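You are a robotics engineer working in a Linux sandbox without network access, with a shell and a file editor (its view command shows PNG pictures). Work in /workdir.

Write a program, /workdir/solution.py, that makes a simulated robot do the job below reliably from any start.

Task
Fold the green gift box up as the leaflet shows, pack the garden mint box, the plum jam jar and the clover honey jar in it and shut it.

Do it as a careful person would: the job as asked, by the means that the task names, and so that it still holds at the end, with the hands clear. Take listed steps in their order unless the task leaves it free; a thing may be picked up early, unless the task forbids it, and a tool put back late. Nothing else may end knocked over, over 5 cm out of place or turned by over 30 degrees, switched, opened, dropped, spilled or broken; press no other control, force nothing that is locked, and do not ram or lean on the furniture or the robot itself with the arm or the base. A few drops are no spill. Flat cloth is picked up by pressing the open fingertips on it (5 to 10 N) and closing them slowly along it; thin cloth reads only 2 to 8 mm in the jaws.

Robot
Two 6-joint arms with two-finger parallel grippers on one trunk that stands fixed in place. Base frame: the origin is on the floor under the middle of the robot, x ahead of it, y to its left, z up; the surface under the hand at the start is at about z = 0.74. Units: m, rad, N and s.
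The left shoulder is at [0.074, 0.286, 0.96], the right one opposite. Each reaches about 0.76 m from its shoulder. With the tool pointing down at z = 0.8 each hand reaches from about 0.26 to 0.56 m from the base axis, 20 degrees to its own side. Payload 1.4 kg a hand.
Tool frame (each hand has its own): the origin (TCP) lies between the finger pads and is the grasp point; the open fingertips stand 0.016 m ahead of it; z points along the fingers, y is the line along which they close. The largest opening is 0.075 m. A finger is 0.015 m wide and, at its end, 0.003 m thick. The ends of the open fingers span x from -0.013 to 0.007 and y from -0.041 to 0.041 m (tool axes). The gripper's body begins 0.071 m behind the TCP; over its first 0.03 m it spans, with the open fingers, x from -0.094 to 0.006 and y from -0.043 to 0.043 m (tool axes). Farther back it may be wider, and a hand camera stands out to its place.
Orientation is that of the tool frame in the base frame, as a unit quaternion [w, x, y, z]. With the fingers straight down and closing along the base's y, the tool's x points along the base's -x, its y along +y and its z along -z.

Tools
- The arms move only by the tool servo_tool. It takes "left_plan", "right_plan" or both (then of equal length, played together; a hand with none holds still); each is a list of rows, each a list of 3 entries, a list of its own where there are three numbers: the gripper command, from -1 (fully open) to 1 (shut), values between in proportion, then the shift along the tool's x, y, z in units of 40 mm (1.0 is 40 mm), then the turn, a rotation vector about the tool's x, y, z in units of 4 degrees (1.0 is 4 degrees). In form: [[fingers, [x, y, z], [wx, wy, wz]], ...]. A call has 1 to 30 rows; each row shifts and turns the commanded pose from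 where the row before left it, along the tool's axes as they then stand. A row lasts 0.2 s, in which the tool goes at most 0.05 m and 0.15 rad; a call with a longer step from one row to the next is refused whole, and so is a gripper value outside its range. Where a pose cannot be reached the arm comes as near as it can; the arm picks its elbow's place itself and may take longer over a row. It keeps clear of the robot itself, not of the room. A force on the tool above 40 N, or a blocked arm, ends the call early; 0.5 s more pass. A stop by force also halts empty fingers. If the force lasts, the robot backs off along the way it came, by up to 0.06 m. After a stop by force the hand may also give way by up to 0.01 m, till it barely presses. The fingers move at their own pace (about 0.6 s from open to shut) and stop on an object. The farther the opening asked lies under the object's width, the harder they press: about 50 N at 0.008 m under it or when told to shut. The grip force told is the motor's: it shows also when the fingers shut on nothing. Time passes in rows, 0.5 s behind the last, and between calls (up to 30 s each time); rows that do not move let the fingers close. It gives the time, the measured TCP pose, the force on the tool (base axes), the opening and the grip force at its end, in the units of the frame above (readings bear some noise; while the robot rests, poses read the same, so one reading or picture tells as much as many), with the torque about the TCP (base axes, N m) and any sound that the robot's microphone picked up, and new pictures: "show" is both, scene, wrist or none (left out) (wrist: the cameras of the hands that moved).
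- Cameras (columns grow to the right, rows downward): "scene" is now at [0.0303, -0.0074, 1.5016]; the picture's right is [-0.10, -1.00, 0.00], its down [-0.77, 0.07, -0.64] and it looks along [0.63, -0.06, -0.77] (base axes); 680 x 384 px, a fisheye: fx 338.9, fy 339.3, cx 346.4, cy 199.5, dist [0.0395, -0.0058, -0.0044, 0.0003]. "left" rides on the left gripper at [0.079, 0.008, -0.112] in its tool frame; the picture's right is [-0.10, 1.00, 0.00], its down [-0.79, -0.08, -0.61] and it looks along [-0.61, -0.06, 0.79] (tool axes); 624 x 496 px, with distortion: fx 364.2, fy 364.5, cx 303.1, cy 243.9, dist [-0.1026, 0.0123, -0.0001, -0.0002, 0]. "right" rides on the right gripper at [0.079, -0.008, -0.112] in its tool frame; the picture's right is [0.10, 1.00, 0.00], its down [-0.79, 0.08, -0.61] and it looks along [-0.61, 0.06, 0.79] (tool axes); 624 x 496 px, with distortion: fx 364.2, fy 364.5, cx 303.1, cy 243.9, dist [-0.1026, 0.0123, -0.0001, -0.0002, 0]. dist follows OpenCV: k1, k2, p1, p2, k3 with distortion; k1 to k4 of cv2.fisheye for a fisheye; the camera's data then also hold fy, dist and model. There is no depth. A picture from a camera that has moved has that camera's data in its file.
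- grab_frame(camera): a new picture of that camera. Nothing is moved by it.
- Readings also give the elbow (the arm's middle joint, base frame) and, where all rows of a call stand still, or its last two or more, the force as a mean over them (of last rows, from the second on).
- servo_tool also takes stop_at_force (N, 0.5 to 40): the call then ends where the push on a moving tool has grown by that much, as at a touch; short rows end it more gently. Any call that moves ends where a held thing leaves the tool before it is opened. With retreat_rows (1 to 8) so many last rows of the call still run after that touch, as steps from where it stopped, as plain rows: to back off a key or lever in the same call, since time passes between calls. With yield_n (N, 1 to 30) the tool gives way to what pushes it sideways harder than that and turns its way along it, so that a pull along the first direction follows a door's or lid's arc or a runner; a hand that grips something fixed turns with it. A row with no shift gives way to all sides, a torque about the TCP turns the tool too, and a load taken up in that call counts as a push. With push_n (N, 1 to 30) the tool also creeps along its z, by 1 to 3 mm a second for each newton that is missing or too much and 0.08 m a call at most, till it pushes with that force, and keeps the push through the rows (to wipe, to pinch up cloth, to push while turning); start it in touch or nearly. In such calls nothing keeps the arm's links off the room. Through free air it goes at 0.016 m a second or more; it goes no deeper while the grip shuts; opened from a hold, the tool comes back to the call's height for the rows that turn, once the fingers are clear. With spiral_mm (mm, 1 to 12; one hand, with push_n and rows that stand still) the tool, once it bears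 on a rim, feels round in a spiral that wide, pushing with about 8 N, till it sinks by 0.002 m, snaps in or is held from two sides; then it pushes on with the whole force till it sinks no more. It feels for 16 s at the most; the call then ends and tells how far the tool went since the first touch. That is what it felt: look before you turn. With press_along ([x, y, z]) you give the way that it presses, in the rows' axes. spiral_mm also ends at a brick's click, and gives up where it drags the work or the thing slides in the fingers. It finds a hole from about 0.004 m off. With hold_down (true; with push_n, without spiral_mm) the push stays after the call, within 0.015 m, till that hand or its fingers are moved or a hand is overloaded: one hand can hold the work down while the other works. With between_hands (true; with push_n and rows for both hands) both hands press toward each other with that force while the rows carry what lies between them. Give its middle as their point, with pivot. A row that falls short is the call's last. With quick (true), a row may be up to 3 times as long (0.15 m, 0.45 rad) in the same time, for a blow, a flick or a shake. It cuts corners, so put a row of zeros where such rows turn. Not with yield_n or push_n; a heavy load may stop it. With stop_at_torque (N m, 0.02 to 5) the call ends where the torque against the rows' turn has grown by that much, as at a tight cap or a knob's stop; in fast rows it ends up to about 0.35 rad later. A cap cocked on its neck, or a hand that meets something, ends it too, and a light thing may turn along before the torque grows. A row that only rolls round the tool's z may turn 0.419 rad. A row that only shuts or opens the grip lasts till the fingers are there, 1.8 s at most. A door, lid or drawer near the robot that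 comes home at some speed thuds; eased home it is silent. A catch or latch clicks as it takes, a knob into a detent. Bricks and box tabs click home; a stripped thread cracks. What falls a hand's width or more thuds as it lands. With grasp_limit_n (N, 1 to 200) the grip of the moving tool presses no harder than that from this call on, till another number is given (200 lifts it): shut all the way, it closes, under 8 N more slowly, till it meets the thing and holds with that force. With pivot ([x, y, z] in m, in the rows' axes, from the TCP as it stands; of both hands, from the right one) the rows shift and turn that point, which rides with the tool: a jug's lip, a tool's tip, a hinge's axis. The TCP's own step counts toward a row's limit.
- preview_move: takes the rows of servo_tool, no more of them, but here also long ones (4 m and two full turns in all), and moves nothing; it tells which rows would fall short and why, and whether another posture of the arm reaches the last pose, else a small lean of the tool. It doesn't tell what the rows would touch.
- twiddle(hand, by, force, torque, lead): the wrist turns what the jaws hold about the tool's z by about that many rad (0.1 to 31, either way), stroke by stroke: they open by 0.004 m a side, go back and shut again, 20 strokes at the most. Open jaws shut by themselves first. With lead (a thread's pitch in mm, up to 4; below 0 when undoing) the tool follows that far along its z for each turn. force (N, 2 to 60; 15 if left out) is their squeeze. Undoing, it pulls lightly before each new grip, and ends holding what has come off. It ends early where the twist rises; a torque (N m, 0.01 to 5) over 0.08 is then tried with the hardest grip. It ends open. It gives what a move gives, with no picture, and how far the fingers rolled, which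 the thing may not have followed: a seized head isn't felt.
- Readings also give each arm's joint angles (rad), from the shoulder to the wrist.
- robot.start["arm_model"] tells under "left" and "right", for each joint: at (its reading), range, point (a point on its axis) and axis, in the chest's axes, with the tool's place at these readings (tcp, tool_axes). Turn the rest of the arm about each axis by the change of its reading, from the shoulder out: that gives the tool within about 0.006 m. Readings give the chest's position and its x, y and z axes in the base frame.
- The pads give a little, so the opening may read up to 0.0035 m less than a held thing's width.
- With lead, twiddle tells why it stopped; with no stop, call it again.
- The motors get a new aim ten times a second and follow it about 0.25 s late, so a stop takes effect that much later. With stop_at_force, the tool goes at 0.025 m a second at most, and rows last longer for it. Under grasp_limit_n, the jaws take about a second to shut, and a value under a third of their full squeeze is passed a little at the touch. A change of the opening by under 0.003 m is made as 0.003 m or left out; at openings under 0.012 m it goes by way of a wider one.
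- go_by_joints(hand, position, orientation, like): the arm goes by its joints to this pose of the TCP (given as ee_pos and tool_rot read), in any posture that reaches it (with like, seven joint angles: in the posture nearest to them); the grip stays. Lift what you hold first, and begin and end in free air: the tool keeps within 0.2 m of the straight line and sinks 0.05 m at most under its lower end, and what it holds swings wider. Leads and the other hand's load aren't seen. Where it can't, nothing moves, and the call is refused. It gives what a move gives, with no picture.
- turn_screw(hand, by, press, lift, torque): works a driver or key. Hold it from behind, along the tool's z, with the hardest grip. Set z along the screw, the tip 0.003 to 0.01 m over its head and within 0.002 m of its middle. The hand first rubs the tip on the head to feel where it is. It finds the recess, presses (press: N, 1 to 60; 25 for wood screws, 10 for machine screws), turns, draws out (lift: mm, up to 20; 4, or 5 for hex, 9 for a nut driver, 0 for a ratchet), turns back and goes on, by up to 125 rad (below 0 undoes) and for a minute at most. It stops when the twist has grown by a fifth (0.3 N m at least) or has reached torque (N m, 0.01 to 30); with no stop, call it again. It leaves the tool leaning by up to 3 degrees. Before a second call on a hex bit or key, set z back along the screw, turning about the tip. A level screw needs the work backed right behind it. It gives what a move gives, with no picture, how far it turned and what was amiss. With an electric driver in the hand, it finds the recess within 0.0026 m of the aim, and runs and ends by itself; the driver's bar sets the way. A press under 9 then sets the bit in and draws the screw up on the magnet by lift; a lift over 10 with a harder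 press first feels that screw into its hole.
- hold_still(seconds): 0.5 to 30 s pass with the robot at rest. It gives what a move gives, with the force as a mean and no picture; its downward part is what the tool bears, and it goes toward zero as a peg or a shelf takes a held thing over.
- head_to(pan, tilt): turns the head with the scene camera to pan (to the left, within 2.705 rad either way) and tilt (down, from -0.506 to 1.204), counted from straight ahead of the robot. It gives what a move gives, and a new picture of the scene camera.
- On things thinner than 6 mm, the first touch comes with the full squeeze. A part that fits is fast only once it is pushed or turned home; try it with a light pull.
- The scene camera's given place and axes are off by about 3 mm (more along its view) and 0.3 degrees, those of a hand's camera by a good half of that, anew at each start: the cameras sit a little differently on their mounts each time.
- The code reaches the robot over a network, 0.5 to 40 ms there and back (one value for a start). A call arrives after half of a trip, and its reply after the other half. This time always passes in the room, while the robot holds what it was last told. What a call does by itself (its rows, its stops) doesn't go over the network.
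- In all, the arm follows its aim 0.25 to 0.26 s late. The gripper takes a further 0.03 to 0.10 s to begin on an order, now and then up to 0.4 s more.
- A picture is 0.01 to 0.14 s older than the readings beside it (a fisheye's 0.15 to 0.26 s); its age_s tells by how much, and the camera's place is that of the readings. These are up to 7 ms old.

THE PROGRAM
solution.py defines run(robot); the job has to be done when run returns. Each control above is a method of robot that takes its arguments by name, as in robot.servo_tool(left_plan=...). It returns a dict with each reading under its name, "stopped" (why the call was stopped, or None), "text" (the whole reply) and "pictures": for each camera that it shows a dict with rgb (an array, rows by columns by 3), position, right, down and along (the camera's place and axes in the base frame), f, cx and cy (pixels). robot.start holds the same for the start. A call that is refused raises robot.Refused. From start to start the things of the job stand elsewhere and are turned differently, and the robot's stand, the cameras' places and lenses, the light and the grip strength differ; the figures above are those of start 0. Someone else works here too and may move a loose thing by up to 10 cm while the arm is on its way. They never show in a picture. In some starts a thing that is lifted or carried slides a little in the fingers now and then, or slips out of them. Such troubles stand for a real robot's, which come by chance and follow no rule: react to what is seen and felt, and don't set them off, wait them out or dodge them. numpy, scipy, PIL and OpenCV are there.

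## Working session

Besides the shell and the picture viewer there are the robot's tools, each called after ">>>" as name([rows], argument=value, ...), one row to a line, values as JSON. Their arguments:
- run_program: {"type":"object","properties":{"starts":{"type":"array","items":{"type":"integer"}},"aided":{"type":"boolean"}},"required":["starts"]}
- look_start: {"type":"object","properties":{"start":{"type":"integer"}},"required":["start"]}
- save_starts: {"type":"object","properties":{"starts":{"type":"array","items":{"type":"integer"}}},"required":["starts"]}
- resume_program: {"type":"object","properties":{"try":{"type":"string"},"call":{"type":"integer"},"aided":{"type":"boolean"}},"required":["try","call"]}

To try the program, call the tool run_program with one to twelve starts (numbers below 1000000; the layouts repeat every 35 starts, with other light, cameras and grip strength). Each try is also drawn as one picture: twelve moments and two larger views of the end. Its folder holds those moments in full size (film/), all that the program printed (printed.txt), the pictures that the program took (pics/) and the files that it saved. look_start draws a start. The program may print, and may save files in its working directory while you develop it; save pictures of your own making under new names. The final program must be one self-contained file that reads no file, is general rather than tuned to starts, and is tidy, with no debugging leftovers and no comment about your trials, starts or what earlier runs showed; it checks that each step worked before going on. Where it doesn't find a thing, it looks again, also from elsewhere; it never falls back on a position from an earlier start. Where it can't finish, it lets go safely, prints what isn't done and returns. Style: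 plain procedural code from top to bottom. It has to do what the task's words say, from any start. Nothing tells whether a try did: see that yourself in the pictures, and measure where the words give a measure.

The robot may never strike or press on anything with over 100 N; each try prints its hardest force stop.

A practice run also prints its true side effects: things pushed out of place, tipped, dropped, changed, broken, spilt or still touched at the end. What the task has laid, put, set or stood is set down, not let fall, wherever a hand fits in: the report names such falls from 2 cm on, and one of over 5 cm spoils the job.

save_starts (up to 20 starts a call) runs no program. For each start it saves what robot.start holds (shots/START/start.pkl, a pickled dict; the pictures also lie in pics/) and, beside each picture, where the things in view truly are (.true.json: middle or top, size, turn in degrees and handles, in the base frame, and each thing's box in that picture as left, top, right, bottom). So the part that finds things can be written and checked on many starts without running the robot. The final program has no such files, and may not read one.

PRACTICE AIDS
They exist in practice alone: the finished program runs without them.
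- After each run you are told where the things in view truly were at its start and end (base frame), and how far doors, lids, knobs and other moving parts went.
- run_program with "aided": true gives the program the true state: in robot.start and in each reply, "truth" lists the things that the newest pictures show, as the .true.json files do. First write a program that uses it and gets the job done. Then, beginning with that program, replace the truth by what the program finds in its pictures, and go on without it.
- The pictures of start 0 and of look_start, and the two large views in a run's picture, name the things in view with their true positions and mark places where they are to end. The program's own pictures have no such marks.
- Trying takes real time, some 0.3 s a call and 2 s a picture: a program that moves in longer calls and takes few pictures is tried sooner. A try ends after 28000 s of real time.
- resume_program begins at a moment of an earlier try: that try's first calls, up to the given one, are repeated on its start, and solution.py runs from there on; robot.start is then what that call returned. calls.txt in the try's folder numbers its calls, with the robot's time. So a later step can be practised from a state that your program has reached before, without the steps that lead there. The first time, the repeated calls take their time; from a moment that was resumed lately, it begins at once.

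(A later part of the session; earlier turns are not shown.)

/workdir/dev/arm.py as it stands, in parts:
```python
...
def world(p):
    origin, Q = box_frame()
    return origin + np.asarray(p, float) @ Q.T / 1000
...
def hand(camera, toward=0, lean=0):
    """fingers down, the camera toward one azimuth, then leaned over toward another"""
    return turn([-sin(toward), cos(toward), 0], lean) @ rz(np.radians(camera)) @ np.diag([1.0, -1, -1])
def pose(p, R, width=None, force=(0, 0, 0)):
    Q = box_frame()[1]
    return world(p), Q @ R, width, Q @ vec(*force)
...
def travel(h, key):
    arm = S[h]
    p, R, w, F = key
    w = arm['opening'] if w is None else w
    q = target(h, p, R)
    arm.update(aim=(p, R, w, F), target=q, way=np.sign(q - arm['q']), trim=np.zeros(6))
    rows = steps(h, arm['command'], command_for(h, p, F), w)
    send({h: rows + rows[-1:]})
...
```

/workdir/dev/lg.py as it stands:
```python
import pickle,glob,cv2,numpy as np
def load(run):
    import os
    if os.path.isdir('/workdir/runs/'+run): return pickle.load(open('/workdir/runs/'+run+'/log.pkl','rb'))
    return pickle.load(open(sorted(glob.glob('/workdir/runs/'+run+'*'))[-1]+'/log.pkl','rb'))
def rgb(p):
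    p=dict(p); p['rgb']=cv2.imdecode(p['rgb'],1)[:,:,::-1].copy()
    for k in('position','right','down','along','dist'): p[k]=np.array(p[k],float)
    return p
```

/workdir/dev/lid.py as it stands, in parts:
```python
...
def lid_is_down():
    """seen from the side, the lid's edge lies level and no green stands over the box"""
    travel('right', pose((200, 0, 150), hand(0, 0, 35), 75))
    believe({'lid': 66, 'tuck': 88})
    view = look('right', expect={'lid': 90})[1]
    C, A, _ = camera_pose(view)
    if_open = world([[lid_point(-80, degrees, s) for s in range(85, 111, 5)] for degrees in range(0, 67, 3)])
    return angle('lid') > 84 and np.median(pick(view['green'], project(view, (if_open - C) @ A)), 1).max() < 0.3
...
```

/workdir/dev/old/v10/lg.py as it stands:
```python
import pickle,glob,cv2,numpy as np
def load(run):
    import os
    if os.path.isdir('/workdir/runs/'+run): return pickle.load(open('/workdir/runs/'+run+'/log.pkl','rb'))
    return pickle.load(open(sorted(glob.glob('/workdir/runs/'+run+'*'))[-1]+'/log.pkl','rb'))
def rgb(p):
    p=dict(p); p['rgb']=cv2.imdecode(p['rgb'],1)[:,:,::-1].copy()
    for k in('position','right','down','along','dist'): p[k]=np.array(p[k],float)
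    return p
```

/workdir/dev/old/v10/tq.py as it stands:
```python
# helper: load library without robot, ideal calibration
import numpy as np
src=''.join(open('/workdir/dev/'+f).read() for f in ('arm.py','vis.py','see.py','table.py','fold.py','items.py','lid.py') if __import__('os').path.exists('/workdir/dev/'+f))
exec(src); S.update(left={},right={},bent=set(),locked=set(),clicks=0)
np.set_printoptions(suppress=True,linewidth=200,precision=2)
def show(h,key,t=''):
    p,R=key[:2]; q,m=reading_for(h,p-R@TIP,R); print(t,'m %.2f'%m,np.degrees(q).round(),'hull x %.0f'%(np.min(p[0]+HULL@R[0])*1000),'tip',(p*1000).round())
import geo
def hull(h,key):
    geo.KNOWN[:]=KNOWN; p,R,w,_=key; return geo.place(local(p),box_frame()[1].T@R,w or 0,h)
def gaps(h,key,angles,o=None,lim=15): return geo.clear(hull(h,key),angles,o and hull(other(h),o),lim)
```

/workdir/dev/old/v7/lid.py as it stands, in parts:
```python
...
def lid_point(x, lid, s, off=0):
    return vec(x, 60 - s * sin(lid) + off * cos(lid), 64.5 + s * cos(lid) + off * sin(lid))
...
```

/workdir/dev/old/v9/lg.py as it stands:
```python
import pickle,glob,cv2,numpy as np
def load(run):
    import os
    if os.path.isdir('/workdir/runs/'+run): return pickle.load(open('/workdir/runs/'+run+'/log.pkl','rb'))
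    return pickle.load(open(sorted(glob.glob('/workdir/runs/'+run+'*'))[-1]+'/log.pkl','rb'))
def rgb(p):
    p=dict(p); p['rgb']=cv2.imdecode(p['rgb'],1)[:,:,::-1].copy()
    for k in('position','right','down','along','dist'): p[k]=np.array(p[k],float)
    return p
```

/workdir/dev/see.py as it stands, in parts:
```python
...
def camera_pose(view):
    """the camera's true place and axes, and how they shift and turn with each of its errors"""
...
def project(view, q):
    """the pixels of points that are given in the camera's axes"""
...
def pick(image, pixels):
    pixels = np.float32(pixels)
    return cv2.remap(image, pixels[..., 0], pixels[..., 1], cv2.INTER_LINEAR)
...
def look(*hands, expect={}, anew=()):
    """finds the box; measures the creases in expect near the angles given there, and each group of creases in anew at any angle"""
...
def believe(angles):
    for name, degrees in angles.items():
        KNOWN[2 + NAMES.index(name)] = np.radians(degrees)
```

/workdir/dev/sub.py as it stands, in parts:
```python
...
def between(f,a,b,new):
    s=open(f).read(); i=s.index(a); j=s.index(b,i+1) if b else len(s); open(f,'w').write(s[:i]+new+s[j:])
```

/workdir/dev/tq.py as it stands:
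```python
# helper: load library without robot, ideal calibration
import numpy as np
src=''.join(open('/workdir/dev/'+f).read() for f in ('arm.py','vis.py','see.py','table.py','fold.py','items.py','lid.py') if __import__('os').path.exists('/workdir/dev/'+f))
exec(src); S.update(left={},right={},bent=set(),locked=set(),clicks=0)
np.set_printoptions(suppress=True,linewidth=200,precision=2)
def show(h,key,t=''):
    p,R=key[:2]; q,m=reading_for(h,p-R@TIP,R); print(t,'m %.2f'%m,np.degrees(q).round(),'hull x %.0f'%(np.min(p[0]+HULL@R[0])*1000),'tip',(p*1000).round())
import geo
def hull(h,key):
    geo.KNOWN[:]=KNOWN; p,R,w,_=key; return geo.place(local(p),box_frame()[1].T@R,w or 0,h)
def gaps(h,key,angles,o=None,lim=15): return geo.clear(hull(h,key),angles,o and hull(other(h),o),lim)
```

```bash
cd /workdir/dev && cat items.py dbg.py stages.py; cat sm lk fl.py t29.py sub.py
```

```text
# ---------------------------------------------------------------- finding the gifts
def ramp(values, low, high):
    return np.clip((values - low) / (high - low), 0, 1)
def lid_pattern(x, y):
    """a disc that stands out on each of four sides"""
    r = np.hypot(x, y)
    lid = (share(r < 21) + share((r > 15) & (r < 21))) / 2
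    return [lid - share((r > 23) & (r < 31) & (x * cos(a) + y * sin(a) > 0.6 * r)) for a in range(0, 360, 90)]
def mint_pattern(x, y):
    """a leaf on one half of the top, and the other half brighter and white"""
    leaf, top = np.hypot(x - 18, y + 2.5), (np.abs(x) < 35) & (np.abs(y) < 22.5)
    white, around = top & (x < 0), (np.abs(x + 17.5) < 23) & (np.abs(y) < 28)
    return [share(leaf < 9) - share(top & (leaf > 14) & (leaf < 26)), share(white) - (share(around & ~white) + share(top & ~white)) / 2, share(white)]
def mint_looks(green, yellow, light):
    leaf = ramp(2 * green + yellow, 0.1, 0.6) * ramp(green, 0.15, 0.28) * ramp(light, 0.42, 0.32)
    return [2 * leaf, 5 * np.clip(light, 0.05, 0.6), (yellow < -0.05) * (np.abs(green - 0.2) < 0.15)]
def plum_looks(green, yellow, light):
    return [ramp(-green - yellow, 0.15, 0.65) * (green < -0.05)] * 4
def honey_looks(green, yellow, light):
    return [ramp(light + yellow - green, -0.22, 0.4) * ramp(green, -0.1, -0.03)] * 4
# height at which it is sought (mm), its looks from how much greener, yellower and lighter than the table a place is, pattern, turns, least score
LOOKS = {'garden mint box': (26, mint_looks, mint_pattern, range(0, 360, 8), 0.5),
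         'plum jam jar': (34, plum_looks, lid_pattern, [0], 0.3),
         'clover honey jar': (34, honey_looks, lid_pattern, [0], 0.17)}
def find_item(name, view, near=vec(0.45, -0.18), span=0.3, packed=False):
    """gives the place of the item's foot and its turn, or None"""
    height, looks, pattern, turns, least = LOOKS[name]
    if not view['wood'].any():
        return None
    centre, wood = vec(*near[:2], TABLE + 0.004 + height / 1000), np.log(np.median(view['rgb'][view['wood'] > 0], 0) + 8)
    for cell in (0.003, 0.001):
        cells = int((span + 0.045) / cell)
        colours, known = from_above(view, centre, cells, cell)
        red, green, blue = colours - wood[:, None, None]
        card = cv2.dilate(cv2.erode(np.uint8(green - red > 0.4), np.ones([int(0.024 / cell)] * 2)), np.ones([int(0.03 / cell)] * 2))
        known &= (np.maximum(red, green) > -0.7) & (green - red < 0.55) & (card == 0)
        known &= (np.abs(local(level_grid(centre, cells, cell))[..., :2]) < [104, 66]).all(2) == packed
        maps = [image * known for image in looks(green - red, green - blue, green)]
        centre, yaw, score = best_match(maps, pattern, 54, centre, cell, turns, int(0.045 / cell))
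        span, turns = 0.006, np.arange(yaw - 8, yaw + 9, 2) if len(turns) > 1 else turns
    S['score'] = score #DEV
    return (centre - UP * height / 1000, yaw) if score > max(least, 0.35 * packed) else None

# ---------------------------------------------------------------- packing the gifts
# place in the box, leans of the hand that the box allows, fingertips above the foot and beyond the middle, nudge toward the back wall (mm), squeeze
GRASPS = {'garden mint box': ((36, 7), (36, 24), 13, 6, 0, 14),
          'plum jam jar': ((-17, 22), (50,), 24, 7, 18, 30),
          'clover honey jar': ((-44, -12), (32,), 22, 5, 0, 30)}
def azimuths_at(p):
    """the ways that the right hand's camera may face at this place, the easiest first"""
    return np.degrees(np.arctan2(*(shoulder('right') - p)[1::-1])) + np.array(sorted(range(-120, 121, 15), key=abs))
def clear_of_box(p, R):
    hull = local(p + HULL @ R.T)[:, :2]
    return (np.abs(hull) > [125, 90]).any(1).all() and (np.abs(hull - [115, 55]) > 40).any(1).all()
def in_the_way(p, azimuth):
    """the gift nearby that the open fingers would meet at this place, if any"""
    for name, (foot, yaw) in S['nearby'].items():
        for along in (-0.018, 0, 0.018) if name == 'garden mint box' else (0,):
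            u, v, _ = (foot + vec(cos(yaw), sin(yaw), 0) * along - p) @ turn(UP, azimuth) * 1000
            if np.hypot(max(abs(u + 5) - 35, 0), abs(v) - 36.5) < 29:
                return name
    return None
def grasp_for(name, foot, yaw):
    """for taking the item: the fingertips' place, the hand's orientation, azimuth and lean, and how far beyond the middle it grips"""
    (_, y), leans, up, farthest, _, _ = GRASPS[name]
    choices = []
    for lean in (*leans, 12, 0, -12, -24):
        clear_of_lid = 50 - 92 * cos(lean) + 66 * sin(lean)
        beyond = min(farthest, clear_of_lid - y) if lean in leans else 0
        for azimuth in (yaw, yaw + 180) if name == 'garden mint box' else azimuths_at(foot):
            p, R = foot + vec(-cos(azimuth) * beyond, -sin(azimuth) * beyond, up) / 1000, hand(azimuth, azimuth, lean)
            if clear_of_box(p, R):
                merit = ease('right', [(p, R), (p + UP * 0.06, R)]) + 0.04 * (lean in leans) - 0.2 * bool(in_the_way(p, azimuth))
                choices.append((merit, p, R, azimuth, lean, beyond))
    check(choices, 'the %s stands too near the box' % name)
    return max(choices, key=lambda choice: choice[0])[1:]
def look_closely(name, foot, yaw):
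    """the right hand's camera looks for the item around that place"""
    azimuth = grasp_for(name, foot, yaw)[2]
    turns = [hand(azimuth, azimuth, lean) for lean in (10, 20, 30, 40, 50, 0, -12)]
    travel('right', easiest('right', [[(foot + UP * 0.034 - R[:, 2] * 0.09 + UP * 0.03 * abs(R[2, 0]), R, 75, NONE)] for R in turns])[0])
    return find_item(name, snap('right'), foot, 0.1)
def seek(name):
    """finds the item outside the box from the head, also turned aside, and then from near by"""
    for pan in (-0.1, -0.7, 0.3):
        park('right')
        read(S['robot'].head_to(pan=pan, tilt=1.0))
        wait(0.5)
        view = snap('scene')
        found = find_item(name, view)
        places = {rest: find_item(rest, view, found[0], 0.09) for rest in GRASPS if found and rest not in S['packed'] | {name}}
        S['nearby'] = {rest: place for rest, place in places.items() if place}
        read(S['robot'].head_to(pan=0.1, tilt=1.0))
        for _ in range(3):
            before, found = found, found and look_closely(name, *found)
            if found and np.linalg.norm(found[0] - before[0]) < 0.017:
                return (found[0] + before[0]) / 2, found[1]
    return None
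def free_spot(height, lean):
    """a pose over the bare table at which the hand can set its item down and take it up again leaning more"""
    centre = vec(0.4, -0.2, TABLE)
    room = cv2.distanceTransform(np.uint8(wooden(*from_above(snap('scene'), centre, 60, 0.004)[0])), cv2.DIST_L2, 3) * 0.004
    inner = np.s_[40:81:4, 20:93:4]
    spots = level_grid(centre, 60, 0.004)[inner][room[inner] > 0.058]
    choices = [[(p + UP * (height + lift), hand(azimuth, azimuth, degrees)) for lift, degrees in ((0, lean), (0.06, lean), (0, 30))]
               for p in sorted(spots, key=lambda p: np.linalg.norm(p - centre)) for azimuth in azimuths_at(p)[::2]]
    choices = [keys for keys in choices if all(clear_of_box(*key) for key in keys)]
    check(choices, 'there is no free spot on the table')
    return easiest('right', choices)[0]
def set_down(p, R, nudge=NONE):
    """lowers the held item till it stands; tells whether the fingertips came down to that place"""
    h = 'right'
    move(h, [(p + UP * 0.047, R, 0, NONE)], speed=90)
    settle(h)
    move(h, [(p + UP * 0.014, R, 0, NONE), (p + UP * 0.011 + nudge, R, 0, NONE), (p + nudge, R, 0, -3 * UP)], speed=40, rest=2)
    if S[h]['force'][2] < 3:
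        bear(h, 6)
    return tip(h)[0][2] - p[2] < 0.017
def release_item():
    h = 'right'
    p, R = ease_off(h)
    move(h, [(p, R, S[h]['width'] + 9, NONE)], rest=2, grasp_limit_n=200)
    move(h, [(p + UP * height - R[:, 2] * [back, back, 0], R, None, NONE) for height, back in ((0.028, 0.008), (0.088, 0.025))])
def move_item(name, foot, yaw, aside=False):
    """stands the item in the box, or else on a free spot, as when the hand had to take it otherwise than the box allows; tells whether it is in the box"""
    h, ((x, y), leans, _, _, nudge, squeeze) = 'right', GRASPS[name]
    p, R, _, lean, beyond = grasp_for(name, foot, yaw)
    into_box = lean in leans and not aside
    travel(h, (p + UP * 0.075, R, 70, NONE))
    move(h, [(p + UP * 0.04, R, 70, NONE)])
    settle(h)
    seen = find_item(name, snap(h), foot, 0.06)
    if seen and np.linalg.norm(seen[0] - foot) > 0.015 and np.linalg.norm(S.get('doubted', NONE) - foot) > 0.01:
        S['doubted'] = foot
        move(h, [(p + UP * 0.09, R, 70, NONE)])
        return False
    move(h, [(p, R, 70, NONE)], speed=50)
    check(tip(h)[0][2] - p[2] < 0.006, 'something is in the way at the %s' % name)
    settle(h)
    move(h, [(p, R, 0, NONE)], rest=5, grasp_limit_n=squeeze)
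    check(35 < S[h]['width'] < 53, 'the %s is not in the hand' % name)
    p, y = tip(h)[0], y + beyond
    def over(x, y, height):
        return pose((x, y, (p[2] - foot[2]) * 1000 + 2 + height), hand(-90, -90, lean), 0)
    def bring(*keys):
        move(h, keys, speed=110)
        check(S[h]['width'] > 30, 'the %s has slipped out' % name)
    try:
        bring((p + UP * 0.055, R, 0, NONE))
        if into_box:
            bring(over(155, -15, 85), over(x, y - 4, 85))
            look()
            bring(over(x, y - 4, 85))
            stands = any(set_down(*over(x, y + shift, 0)[:2], world((0, nudge, 0)) - world(NONE)) for shift in (0, -7, 7))
        else:
            spot, turned = free_spot(p[2] - foot[2], lean)
            bring((spot + UP * 0.065, turned, 0, NONE))
            stands = set_down(spot, turned)
        check(stands, 'the %s finds no room' % name)
    except RuntimeError:
        if S[h]['width'] > 30:
            here, turned = ease_off(h)
            move(h, [(vec(*here[:2], p[2] + 0.09), turned, 0, NONE), (p + UP * 0.09, R, 0, NONE)])
            set_down(p, R)
            release_item()
        raise
    release_item()
    if into_box:
        move(h, [over(170, -20, 90)[:2] + (None, NONE)])
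    return into_box
def pack(name):
    set_in = False
    for _ in range(5):
        look()
        found = not set_in and seek(name)
        if not found:
            break
        look()
        p, _, azimuth, _, _ = grasp_for(name, *found)
        neighbour = in_the_way(p, azimuth)
        if not neighbour:
            set_in = move_item(name, *found)
        elif found := seek(neighbour):
            move_item(neighbour, *found, aside=True)
    park('right')
    view = look()[0]
    check(find_item(name, view, world(NONE), 0.075, packed=True) or set_in and not find_item(name, view), 'the %s is not in the box' % name)
    S['packed'].add(name)
def pack_all():
    park('left')
    for name in GRASPS:
        persist(pack, name, hands=['right'])
    stand_by('left')

# ======== development only
import pickle, sys, traceback
np.set_printoptions(suppress=True,linewidth=200)
TN={'front wall':'front','back wall':'back','lid':'lid','tuck flap':'tuck'}
for _s in SIDE: TN.update({_s+' front ear':_s+' front ear',_s+' back ear':_s+' back ear',_s+' outer wall':_s+' outer',_s+' wall top':_s+' top',_s+' inner wall':_s+' inner',_s+' lid wing':_s+' wing'})
AB={n:''.join(w[0] for w in n.split()) if ' ' in n else {'front':'F','back':'B'}.get(n,n) for n in NAMES}
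TRUE={}
class Log:
    def __init__(s, robot):
        s.r = robot; s.start = robot.start; s.Refused = robot.Refused; s.log = []; s.n = 0
        s.keep('start', {}, robot.start)
    def keep(s, name, kw, r):
        d = {k: v for k, v in r.items() if k != 'pictures'}
        d['pictures'] = {c: {k: (v if k != 'rgb' else cv2.imencode('.jpg', v[:, :, ::-1], [1, 97])[1]) for k, v in p.items()} for c, p in (r.get('pictures') or {}).items()}
        d['known']=KNOWN.copy(); d['at']=caller()
        s.log.append((s.n, name, kw, d))
        if d['pictures']:
          for t in r.get('truth',[]):
            k=t['name'].replace('green gift box','').strip()
            if k in TN: TRUE[TN[k]]=t['now']
            else: TRUE[k or 'box']=t
    def __getattr__(s, name):
        def f(**kw):
            s.n += 1
            r = getattr(s.r, name)(**kw)
            s.keep(name, kw, r)
            for l in r.get('text','').split('\n'):
                if 'lick' in l or 'ound' in l or 'thud' in l or 'out of reach' in l: print('! #%d'%s.n,caller(),l[:150])
            if r.get('stopped'): print('! #%d'%s.n,caller(),'STOP',str(r['stopped'])[:110])
            return r
        return f
def caller():
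    f=sys._getframe(); out=[]
    while f:
        n=f.f_code.co_name
        if f.f_globals is globals() and n[0]!='<' and n not in('caller','f','keep','send','move','move_both','travel','settle','bear','look','snap','wrapped','run','where','truth','wait','__init__','after_look','check'): out.append('%s:%d'%(n,f.f_lineno-f.f_code.co_firstlineno))
        f=f.f_back
    return out[0] if out else ''
def where(h,t=''):
    p,R=tip(h); Q=box_frame()[1]
    print('   m #%d'%S['robot'].n,caller(),t,h[0],local(p).round(1),'err',((p-S[h]['aim'][0])@Q*1000).round(),'F',(S[h]['force']@Q).round(),'w',round(S[h]['width'],1),S[h]['grip'])
def state(): return ' '.join('%s=%.0f'%(AB[k],v) for k,v in TRUE.items() if k in AB and abs(v)>1.5)
def truth(*cams):
    for c in ('scene',*cams): S['robot'].grab_frame(camera=c)
    b=TRUE.get('box'); print('  T #%d'%S['robot'].n,caller(),b and (b['centre'],b['yaw'],b['tilt']),state())
def wrap(name,after):
    f=globals()[name]
    def wrapped(*a,**k):
        try: r=f(*a,**k)
        except RuntimeError as e:
            if name=='look': after(None,*a,**k)
            raise
        after(r,*a,**k); return r
    globals()[name]=wrapped
def after_look(views,*hands,expect={},anew=()):
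    if anew: expect=[k for g in anew for k in g]
    b=TRUE.get('box'); e=''
    if b: e='err %.0f %.0f %.0f'%(*(KNOWN[:2]-b['centre'][:2])*1000,np.degrees(KNOWN[2])-b['yaw'])+(' TILT %d'%b['tilt'] if b['tilt']>1 else '')
    print('L #%d'%S['robot'].n,caller(),'%.0f %.0f %.0f'%(KNOWN[0]*1000,KNOWN[1]*1000,np.degrees(KNOWN[2])),e,views and ','.join('%d/%d'%(v['agree'],v['belied']) for v in views),' '.join('%s %.0f(%.0f)'%(AB[k],angle(k),TRUE.get(k,-99)) for k in expect),'|',state())
wrap('look',after_look)
wrap('move',lambda r,h,*a,**k:where(h)); wrap('move_both',lambda r,*a,**k:[where(h) for h in SIDE]); wrap('settle',lambda r,h,*a,**k:where(h,'settled')); wrap('bear',lambda r,h,*a,**k:where(h,'bear %.0f'%r))
wrap('find_tray',lambda r,v,*a:print('tray',v and v['camera'],r,[TRUE.get('preserves tray',{}).get(k) for k in('centre','yaw')])); wrap('survey_table',lambda r:print('table',np.round(r,3)))
def after_cal(r,h,n):
    e=KNOWN[SLOT[h]]; print('cal',h[0],(e[6:9]*1000).round(),np.degrees(e[12:18]).round(1),'scene',(KNOWN[SLOT['scene']][:3]*1000).round(1),np.degrees(KNOWN[SLOT['scene']][3:]).round(2))
wrap('calibrate',after_cal)
def after_item(r,name,view,near=0,span=0,packed=False):
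    t=TRUE.get(name,{}); c=t.get('centre',[0,0,0])
    print('item #%d'%S['robot'].n,name[:5],view['camera'][0],'%.2f'%S.get('score',0),r and ('err',((r[0]-c)[:2]*1000).round(),round((r[1]-t.get('yaw',0)+180)%360-180) if 'mint' in name else ''),'true',local(c).round() if packed else c,t.get('tilt'))
wrap('find_item',after_item)
def mark(name):
    S.setdefault('marks',{})[name]=pickle.dumps(({k:v for k,v in S.items() if k not in('robot','reply','marks')},KNOWN,DOUBT,TRUE))
    print('MARK',name,S['robot'].n)
def run(robot):
    robot=Log(robot)
    if 'RESUME' in globals() and len(robot.start.get('pictures',{}))<3: S.update(robot=robot,left={},right={},bent=set(),locked=set(),clicks=0); read(robot.start)
    else: begin(robot)
    first=0
    if 'RESUME' in globals():
        for name,st in RESUME.items():
            s,k,d,t=pickle.loads(st)
            if np.abs(s['left']['q']-S['left']['q']).max()+np.abs(s['right']['q']-S['right']['q']).max()<0.01:
                S.update(s); S.setdefault('clicks',0); S.setdefault('locked',set()); S.setdefault('packed',set()); KNOWN[:]=k; DOUBT[:]=d; TRUE.update(t); first=[n for n,_ in STAGES].index(name[0])+1
    old=sys.stdout; sys.stdout=open('out.txt','w')
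    try:
        for name,f in STAGES[first:]:
            f(); mark(name)
            if name==LAST: break
    except Exception: traceback.print_exc(file=sys.stdout); print(traceback.format_exc().split('\n')[-2][:150],file=old)
    finally:
        pickle.dump(robot.log,open('log.pkl','wb')); pickle.dump(S.get('marks',{}),open('marks.pkl','wb')); sys.stdout.close(); sys.stdout=old
STAGES=[('lay',lay_out),('flaps',bend_flaps),('ears',fold_back_ears),('front',fold_front),('fears',fold_front_ears),('right',fold_right_side),('left',fold_left_side),('pack',pack_all),('wings',fold_wings),('lid',close_lid),('tidy',tidy_up)]
#!/bin/sh
# sm RUNPREFIX: retries, stops, errors, final state
for d in /workdir/runs/$1*; do echo "== $(basename $d)"; grep -E '^Try|STOP|Error|out of reach|thud' $d/out.txt | sed -E 's/  */ /g' | cut -c1-150 | uniq -c | sed -E 's/^ *//' | head -${N:-12}; grep -E '^item' $d/out.txt | grep -E ' s ' | awk '{print $3,$NF}' | tail -3 | tr '\n' ' '; grep -E '^L.*lid_is_down' $d/out.txt | grep -oE '[0-9]+/[0-9]+,[0-9/]+ lid [0-9]+\(-?[0-9]+\)' | tr '\n' ' '; echo; done
#!/bin/sh
# lk RUN n0 n1 [regex]: log lines between two calls
awk -v a=$2 -v b=$3 'match($0,/#[0-9]+/){n=substr($0,RSTART+1,RLENGTH-1)+0} n>=a&&n<=b' /workdir/runs/$1/out.txt | grep -E "${4:-^L|^!|^Try|^  T|^item}" | sed -E 's/  */ /g; s/\[ /[/g; s/ \]/]/g; s/\. / /g; s/\.\]/]/g; s/array//g' | cut -c1-${W:-170}
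# fl.py RUN n0 n1 : both hands' tips and forces (box frame) for these calls
import sys
exec(open('/workdir/dev/tq.py').read())
from lg import load
log=load(sys.argv[1]); S['left']={};S['right']={}
for n,name,kw,d in log[int(sys.argv[2]):int(sys.argv[3])+1]:
    if name in('grab_frame','preview_move'): continue
    KNOWN[:]=d['known']; read(d); Q=box_frame()[1]
    print(n,d['at'],*['%s %s F%s w%.0f'%(h[0],local(tip(h)[0]).round().astype(int),(S[h]['force']@Q).round().astype(int),S[h]['width']) for h in SIDE],str(d['stopped'] or '')[:30])
import sys
from dr import *
log=start(sys.argv[1]); 
for n in map(int,sys.argv[2:]):
    KNOWN[:]=log[n][3]['known']; h=next(iter(log[n][3]['pictures'])); v=as_view(h,rgb(log[n][3]['pictures'][h])); k0=KNOWN.copy(); C0,A0,_=camera_pose(v); p0,R0=true_pose(h,v['q'])
    DOUBT[:]=np.diag(np.r_[[1e-5]*BOX,[1e-5]*6,ARM_DOUBT/2,ARM_DOUBT/2]**2)
    for s in SIDE: i=SLOT[s].start; DOUBT[i:i+6,i:i+6]=np.eye(6)*1e-10
    a=fit([v],(30,20,12,8,5,3,2),k0.copy())[1]; p,R=true_pose(h,v['q'])
    print(n,h,'agree',a,v['belied'],'tip shift',((p-p0)*1000).round(1),'turn',np.degrees(to_vector(R@R0.T)).round(1),'q',np.degrees(v['q']).round(),'g',gravity(h,v['q']).round(2),'dq',np.degrees((KNOWN-k0)[SLOT[h]][12:18]).round(1))
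def sub(f,a,b,n=1):
    s=open(f).read(); assert s.count(a)>=1,(f,a); open(f,'w').write(s.replace(a,b) if n==0 else s.replace(a,b,n))
def between(f,a,b,new):
    s=open(f).read(); i=s.index(a); j=s.index(b,i+1) if b else len(s); open(f,'w').write(s[:i]+new+s[j:])
```

```bash
cd /workdir/dev && python3 - <<'E'
from sub import *
between('lid.py','def lid_is_down','def shut_lid','''def lid_is_down():
    """seen from the side, no green stands over the box"""
    travel('right', pose((200, 0, 150), hand(0, 0, 35), 75))
    believe({'lid': 90, 'tuck': 88})
    view = look('right')[1]
    C, A, _ = camera_pose(view)
    if_open = world([[lid_point(-80, degrees, s) for s in range(85, 111, 5)] for degrees in range(0, 82, 3)])
    return np.median(pick(view['green'], project(view, (if_open - C) @ A)), 1).max() < 0.2
''')
E
grep -E '^cal|^table' ../runs/091_start46/out.txt ../runs/091_start69/out.txt | cut -c1-160; W=150 ./lk 091_start46 520 572 '.'
```

```text
../runs/091_start46/out.txt:cal l [10. -1.  1.] [0.4 0.6 1.1 1.1 0.7 2.5] scene [-0.5  0.3 -2.3] [-0.06 -0.02 -0.09]
../runs/091_start46/out.txt:cal r [ 2.  4. -5.] [-0.6 -0.2 -0.3  0.4 -2.2 -0.8] scene [-0.2  0.4 -2.8] [-0.07  0.   -0.1 ]
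../runs/091_start46/out.txt:table [0.316 0.808]
../runs/091_start46/out.txt:cal l [12. -1.  0.] [0.2 0.  1.4 1.2 0.5 2.4] scene [-0.1  0.4 -3.1] [-0.09 -0.   -0.12]
../runs/091_start46/out.txt:cal r [ 3.  3. -1.] [-0.5 -0.1  0.1 -0.1 -1.8 -0.7] scene [-0.1  0.4 -3.2] [-0.09  0.   -0.12]
../runs/091_start69/out.txt:cal l [21.  2.  2.] [0.9 0.4 1.4 3.5 0.5 1.4] scene [-0.3  0.6 -5.1] [-0.09 -0.17 -0.07]
../runs/091_start69/out.txt:cal r [-9.  5. -1.] [-0.2 -0.4 -0.4 -2.4 -0.3  1.3] scene [ 0.2 -0.4 -4.9] [-0.05 -0.14 -0.23]
../runs/091_start69/out.txt:table [0.188 0.672]
../runs/091_start69/out.txt:cal l [22.  2.  3.] [0.7 0.5 1.1 3.5 0.7 1.2] scene [ 0.3 -0.4 -5. ] [-0.04 -0.13 -0.23]
../runs/091_start69/out.txt:cal r [-8.  5.  2.] [-0.   0.3 -0.1 -2.8 -0.6  1.6] scene [ 0.3 -0.6 -5.3] [-0.05 -0.12 -0.23]
 m #520 let_go:5 r [75.7 -62.6 134.2] err [-2 1 5] F [0 -0 -1] w 29.7 0.1
MARK fears 521
L #524 hold_base:3 388 168 -68 err 2 5 0 215/0,98/4 | F=86 lfe=85 rfe=87 li=24 lbe=87 ri=21 lw=31 rbe=87
 m #525 hold_base:4 r [-2.5 26.8 14.6] err [3 -3 -1] F [1 -3 0] w 0.0 44.5
 m #528 hold_base:5 settled r [-2.2 32 19.6] err [3 2 4] F [-0 1 -1] w 0.0 44.5
 m #529 hold_base:6 r [-3.3 26.9 5.8] err [2 -3 3] F [2 -2 5] w 0.0 44.4
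 m #530 hold_base:7 r [-1.6 26.4 3.6] err [3 -4 1] F [1 -2 13] w 0.0 44.4
 m #531 hold_base:7 r [-0.8 25.9 2.3] err [4 -4 -1] F [1 -3 16] w 0.0 44.7
 m #531 hold_base:7 bear 17 r [-0.8 25.9 2.3] err [4 -4 -1] F [1 -3 16] w 0.0 44.7
L #534 grip_wing:3 389 168 -68 err 2 4 0 229/1,58/3 lw 31(31) | F=86 lfe=85 rfe=87 li=24 lbe=87 ri=21 lw=31 rbe=87
 m #535 grip_wing:7 l [-155.6 184 24.7] err [-1 -3 -2] F [-1 -0 0] w 40.0 0.1
 m #536 grip_wing:8 settled l [-155.4 186.1 26.2] err [-1 -0 -0] F [-1 -0 -2] w 40.0 0.0
! #537 grip_wing:9 STOP stopped in row 7 (left hand): the force on the tool passed its limit at 40 N (the readings are from after the 
Trying again, as a move was cut short
 m #538 ease_off:3 l [-126.2 189.7 20.1] err [-1 0 0] F [1 -1 0] w 40.0 0.0
 m #539 withdraw:4 l [-121.5 190.1 28.6] err [4 1 9] F [1 -1 2] w 59.7 0.2
 m #540 withdraw:9 l [-150.2 176.5 43.2] err [-3 -2 1] F [1 2 -2] w 60.0 0.0
 m #541 withdraw:9 l [-173.6 166.4 54.4] err [-5 -1 -1] F [-0 3 -1] w 60.0 0.1
 m #542 withdraw:9 l [-170.1 169.2 149.6] err [-1 1 -0] F [-1 -1 -2] w 60.0 0.0
 m #545 ease_off:3 r [-3.2 27.8 8.2] err [0 0 0] F [1 -0 1] w 0.0 44.3
 m #546 withdraw:4 r [-3.2 27.8 8.2] err [0 0 0] F [0 -0 0] w 0.0 44.3
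 m #547 withdraw:9 r [10.4 19.9 36.5] err [-1 1 -1] F [-1 2 0] w 0.0 44.7
 m #548 withdraw:9 r [28 7.3 54.9] err [1 -3 -2] F [-2 3 -1] w 0.0 44.0
 m #549 withdraw:9 r [27.6 9.3 149.1] err [1 -1 -1] F [-0 0 -1] w 0.0 45.1
L #553 persist:18 388 168 -68 err 1 4 0 272/0,116/8,141/5 B 0(-0) lw 31(31) ro -1(0) ri 21(21) | F=86 lfe=85 rfe=87 li=24 lbe=87 ri=21 lw=31 rbe=87
L #556 hold_base:3 389 168 -68 err 2 4 0 207/0,95/0 | F=86 lfe=85 rfe=87 li=24 lbe=87 ri=21 lw=31 rbe=87
 m #557 hold_base:4 r [-1.9 25.9 10.9] err [3 -4 -5] F [2 -4 1] w 0.0 44.6
 m #560 hold_base:5 settled r [-3.1 31 16.4] err [2 1 0] F [-2 2 -0] w 0.0 44.6
 m #561 hold_base:6 r [-3.3 28.4 5.6] err [2 -2 3] F [1 -1 6] w 0.0 44.5
 m #562 hold_base:7 r [-2.8 27.6 4.2] err [2 -2 1] F [2 -2 17] w 0.0 44.3
 m #562 hold_base:7 bear 12 r [-2.8 27.6 4.2] err [2 -2 1] F [2 -2 17] w 0.0 44.3
L #566 grip_wing:3 390 170 -68 err 2 4 0 235/1,57/4 lw 31(31) | F=86 lfe=85 rfe=87 li=24 lbe=87 ri=21 lw=31 rbe=87
 m #567 grip_wing:7 l [-159.2 185.5 26.3] err [-4 -1 -0] F [-1 1 1] w 40.0 0.0
 m #568 grip_wing:8 settled l [-155.3 185.7 25.1] err [-0 -1 -1] F [-1 -1 1] w 40.0 0.1
! #569 grip_wing:9 STOP stopped in row 6 (left hand): the force on the tool passed its limit at 40 N (the readings are from after the 
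Trying again, as a move was cut short
 m #570 ease_off:3 l [-140.3 192.8 21.5] err [-2 1 1] F [0 -0 -1] w 40.0 0.0
 m #571 withdraw:4 l [-135.3 192.6 28.3] err [3 1 8] F [1 -1 2] w 59.7 0.0
 m #572 withdraw:9 l [-162.6 177 42.2] err [-3 -4 -1] F [0 2 -2] w 60.0 0.0
```

```bash
cd /workdir/dev && for r in ../runs/088* ../runs/091*; do echo $(basename $r) $(grep -E 'grip_wing:(9|10)' $r/out.txt | head -2 | sed -E 's/  */ /g; s/\. / /g; s/ m #[0-9]+ grip_wing//' | cut -c1-70); done; python3 - <<'E'
from lg import load
log=load('091_start46')
for n in (537,569): print(log[n][3]['text'][:1200]); print(len(log[n][2]['left_plan']))
E
RAW=1 python3 dr.py 091_start46 534 566
```

```text
088_start15 :9 l [-128.4 192.6 22.4] err [-11 6 0.] F [-1 1 -0.] w 40.0 0.0 :10 l [-95.2 187.1 24.5] err [-0 1 -1.] F [-1 3 -2.] w 40.0 0.1
088_start17 :9 l [-142 191.3 22.9] err [-24 5 1.] F [-11 -2 8.] w 39.7 0.0 :10 l [-96.2 185 23.8] err [-1 -2 -2.] F [-1 2 -1.] w 40.1 0.1
088_start22 :9 l [-132.5 195.7 20.7] err [-16 9 -1.] F [-4 1 1.] w 40.0 0.0 :10 l [-92.3 186 23.2] err [ 1 -1 -2.] F [-1 2 -2.] w 40.0 0.1
088_start26 :9 l [-131.6 195.3 22 ] err [-14 9 0.] F [-10 -2 7.] w 39.9 0.1 :10 l [-94.8 185 22.2] err [-0 -2 -4.] F [-1 2 -2.] w 40.1 0.3
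088_start5 :9 l [-129.8 194.2 23.9] err [-12 8 2.] F [-5 2 1.] w 39.8 0.0 :10 l [-93.8 184.6 24.7] err [ 1 -2 -1.] F [-1 2 -2.] w 40.0 0.4
088_start7 :9 l [-136.9 195.1 22.9] err [-19 9 1.] F [-12 -1 7.] w 39.8 0.0 :10 l [-96 184 24.] err [-1 -3 -2.] F [-1 1 -2.] w 40.0 0.2
091_start39 :9 l [-132.3 193 22.5] err [-16 6 1.] F [-8 0 5.] w 39.9 0.1 :10 l [-92.7 185.5 24.5] err [ 1 -1 -1.] F [ 1 2 -2.] w 40.0 0.0
091_start41 :9 l [-122.8 187.2 16.7] err [-5 1 -5.] F [-0 2 -1.] w 39.9 0.0 :10 l [-94.9 183.1 22.3] err [-0 -3 -4.] F [-2 2 -2.] w 39.9 0.1
091_start44 :9 l [-130.5 192 24.1] err [-13 5 2.] F [-4 0 2.] w 39.9 0.2 :10 l [-92.9 183.5 26 ] err [ 2 -3 0.] F [-1 2 -2.] w 39.9 0.0
091_start46 ! #537 grip_wing:9 STOP stopped in row 7 (left hand): the force on the ! #569 grip_wing:9 STOP stopped in row 6 (left hand): the force on the
091_start47 :9 l [-139 195.6 25 ] err [-21 9 3.] F [-7 0 3.] w 40.0 0.0 :10 l [-96.5 185.8 26.3] err [-2 -1 0.] F [-1 2 -1.] w 40.0 0.0
091_start60 :9 l [-138.3 194 23.7] err [-21 7 2.] F [-6 0 5.] w 39.8 0.1 :10 l [-96.6 184.4 25.7] err [-2 -2 -0.] F [-0 2 -2.] w 40.0 0.1
091_start67 :9 l [-136.7 193.6 23.7] err [-19 7 2.] F [-6 0 2.] w 40.0 0.0 :10 l [-95.6 185.9 26.3] err [-1 -1 0.] F [-1 2 -1.] w 40.0 0.2
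091_start69
time_s: 713.9
left_ee_pos: [0.5056, 0.3678, 0.7714]
left_tool_rot: [0.253, -0.258, 0.851, -0.382]
left_wrist_force: [0.5, -0.2, -0.6]
left_torque: [0.03, 0.02, 0.07]
left_width: 0.04
left_gripper_force: 0.1
left_joint angles: [-0.454, 0.843, 0.0, 1.843, -0.07, 0.735, 0.372]
left_elbow: [0.255, 0.3949, 1.136]
right_ee_pos: [0.4081, 0.1739, 0.7655]
right_tool_rot: [-0.28, 0.783, -0.539, -0.133]
right_wrist_force: [-0.2, -1.4, 3.7]
right_torque: [-0.02, 0.01, 0.02]
right_width: 0.0
right_gripper_force: 44.6
right_joint angles: [0.916, 1.054, 0.0, 1.192, 0.325, 1.286, -0.935]
right_elbow: [0.2121, -0.1019, 1.091]
left joints allow a turn about the tool's z of: [2.443, -1.745]
chest position: [-0.0, 0.0, 0.96]
chest axes: [[1.0, 0.0, 0.0001], [0.0, 1.0, 0.0001], [-0.0001, -0.0001, 1.0]]
head pan, tilt: [0.101, 0.998]
stops so far: 1, the hardest at 40 N
stopped in row 7 (left hand): the force on the tool passed its limit at 40 N (the readings are from after the stop); the commanded pose is now the measured one
7
time_s: 756.1
left_ee_pos: [0.5038, 0.3833, 0.772]
left_tool_rot: [0.255, -0.271, 0.848, -0.379]
left_wrist_force: [-0.3, 1.7, 0.1]
left_torque: [-0.05, -0.03, 0.03]
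left_width: 0.04
left_gripper_force: 0.0
left_joint angles: [-0.487, 0.848, 0.0, 1.824, -0.04, 0.731, 0.361]
left_elbow: [0.2529, 0.4019, 1.135]
right_ee_pos: [0.4089, 0.1756, 0.7653]
right_tool_rot: [-0.284, 0.782, -0.538, -0.135]
right_wrist_force: [-0.3, -1.9, 4.0]
right_torque: [0.0, 0.0, 0.01]
right_width: 0.0
right_gripper_force: 44.3
right_joint angles: [0.915, 1.056, 0.0, 1.19, 0.316, 1.283, -0.934]
right_elbow: [0.2121, -0.102, 1.0901]
left joints allow a turn about the tool's z of: [2.443, -1.745]
chest position: [-0.0, 0.0, 0.96]
chest axes: [[1.0, -0.0001, 0.0001], [0.0001, 1.0, 0.0], [-0.0001, 0.0, 1.0]]
head pan, tilt: [0.101, 0.998]
stops so far: 2, the hardest at 40 N
stopped in row 6 (left hand): the force on the tool passed its limit at 40 N (the readings are from after the stop); the commanded pose is now the measured one
6
```

View /workdir/dev/t.jpg

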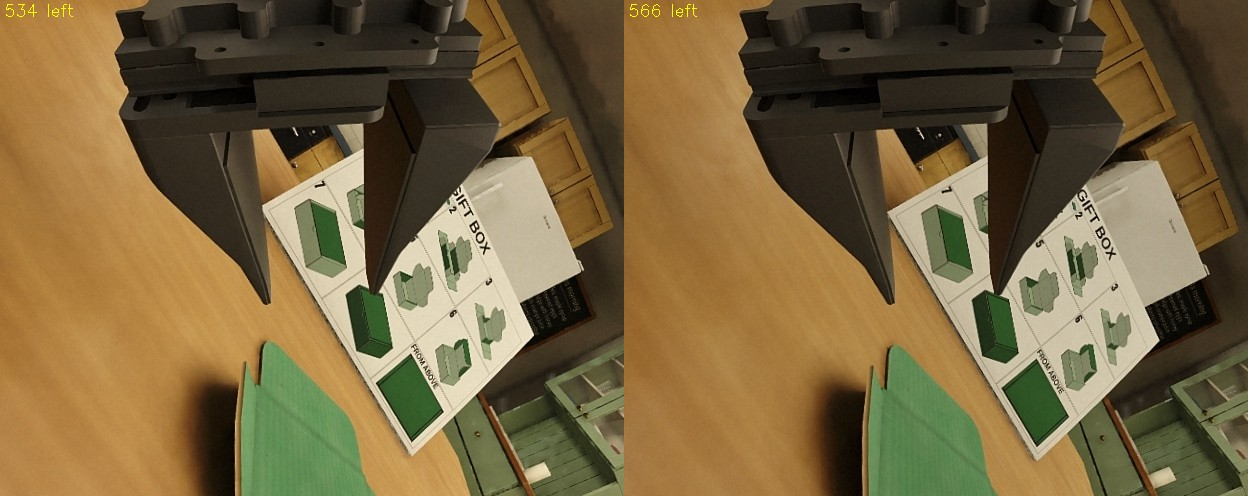

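```bash
cd /workdir/dev && grep -hE '^L.*grip_wing' ../runs/0[6-9]*/out.txt | grep -oE 'lw -?[0-9]+\(-?[0-9]+\)' | sort | uniq -c | tr '\n' ' ' | sed 's/  */ /g'; echo; python3 fl.py 091_start41 $(grep -E 'grip_wing:7' ../runs/091_start41/out.txt | head -1 | grep -oE '#[0-9]+' | tr -d '#') 9999 | head -6 | cut -c1-90
```

```text
 2 lw -1(-1) 1 lw 11(10) 1 lw 11(12) 1 lw 12(12) 1 lw 18(20) 1 lw 19(18) 5 lw 19(19) 6 lw 20(19) 1 lw 20(20) 1 lw 20(22) 2 lw 21(20) 1 lw 23(22) 1 lw 24(24) 2 lw 25(24) 1 lw 25(25) 3 lw 31(31) 
454 grip_wing:7 l [-157  182   25] F[0 0 1] w40 r [-6 22  2] F[ 2 -2 15] w0 
455 grip_wing:8 l [-159  190   29] F[ 0 -3  1] w40 r [-6 22  2] F[ 1 -2 16] w0 
456 grip_wing:8 l [-157  184   27] F[0 1 1] w40 r [-6 22  2] F[ 1 -2 15] w0 
457 grip_wing:8 l [-158  186   26] F[ 0 -2  1] w40 r [-6 22  2] F[ 1 -2 16] w0 
458 grip_wing:9 l [-123  187   17] F[ 0  2 -1] w40 r [-5 23  2] F[ 1 -2 16] w0 
459 grip_wing:10 l [-95 183  22] F[-2  2 -2] w40 r [-5 23  2] F[ 1 -3 16] w0 Traceback (most recent call last):
  File "/workdir/dev/fl.py", line 9, in <module>
    print(n,d['at'],*['%s %s F%s w%.0f'%(h[0],local(tip(h)[0]).round().astype(int),(S[h]['force']@Q).round().astype(int),S[h]['width']) for h in SIDE],str(d['stopped'] or '')[:30])
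    ~~~~~^^^^^^^^^^^^^^^^^^^^^^^^^^^^^^^^^^^^^^^^^^^^^^^^^^^^^^^^^^^^^^^^^^^^^^^^^^^^^^^^^^^^^^^^^^^^^^^^^^^^^^^^^^^^^^^^^^^^^^^^^^^^^^^^^^^^^^^^^^^^^^^^^^^^^^^^^^^^^^^^^^^^^^^^^^^
BrokenPipeError: [Errno 32] Broken pipe
```

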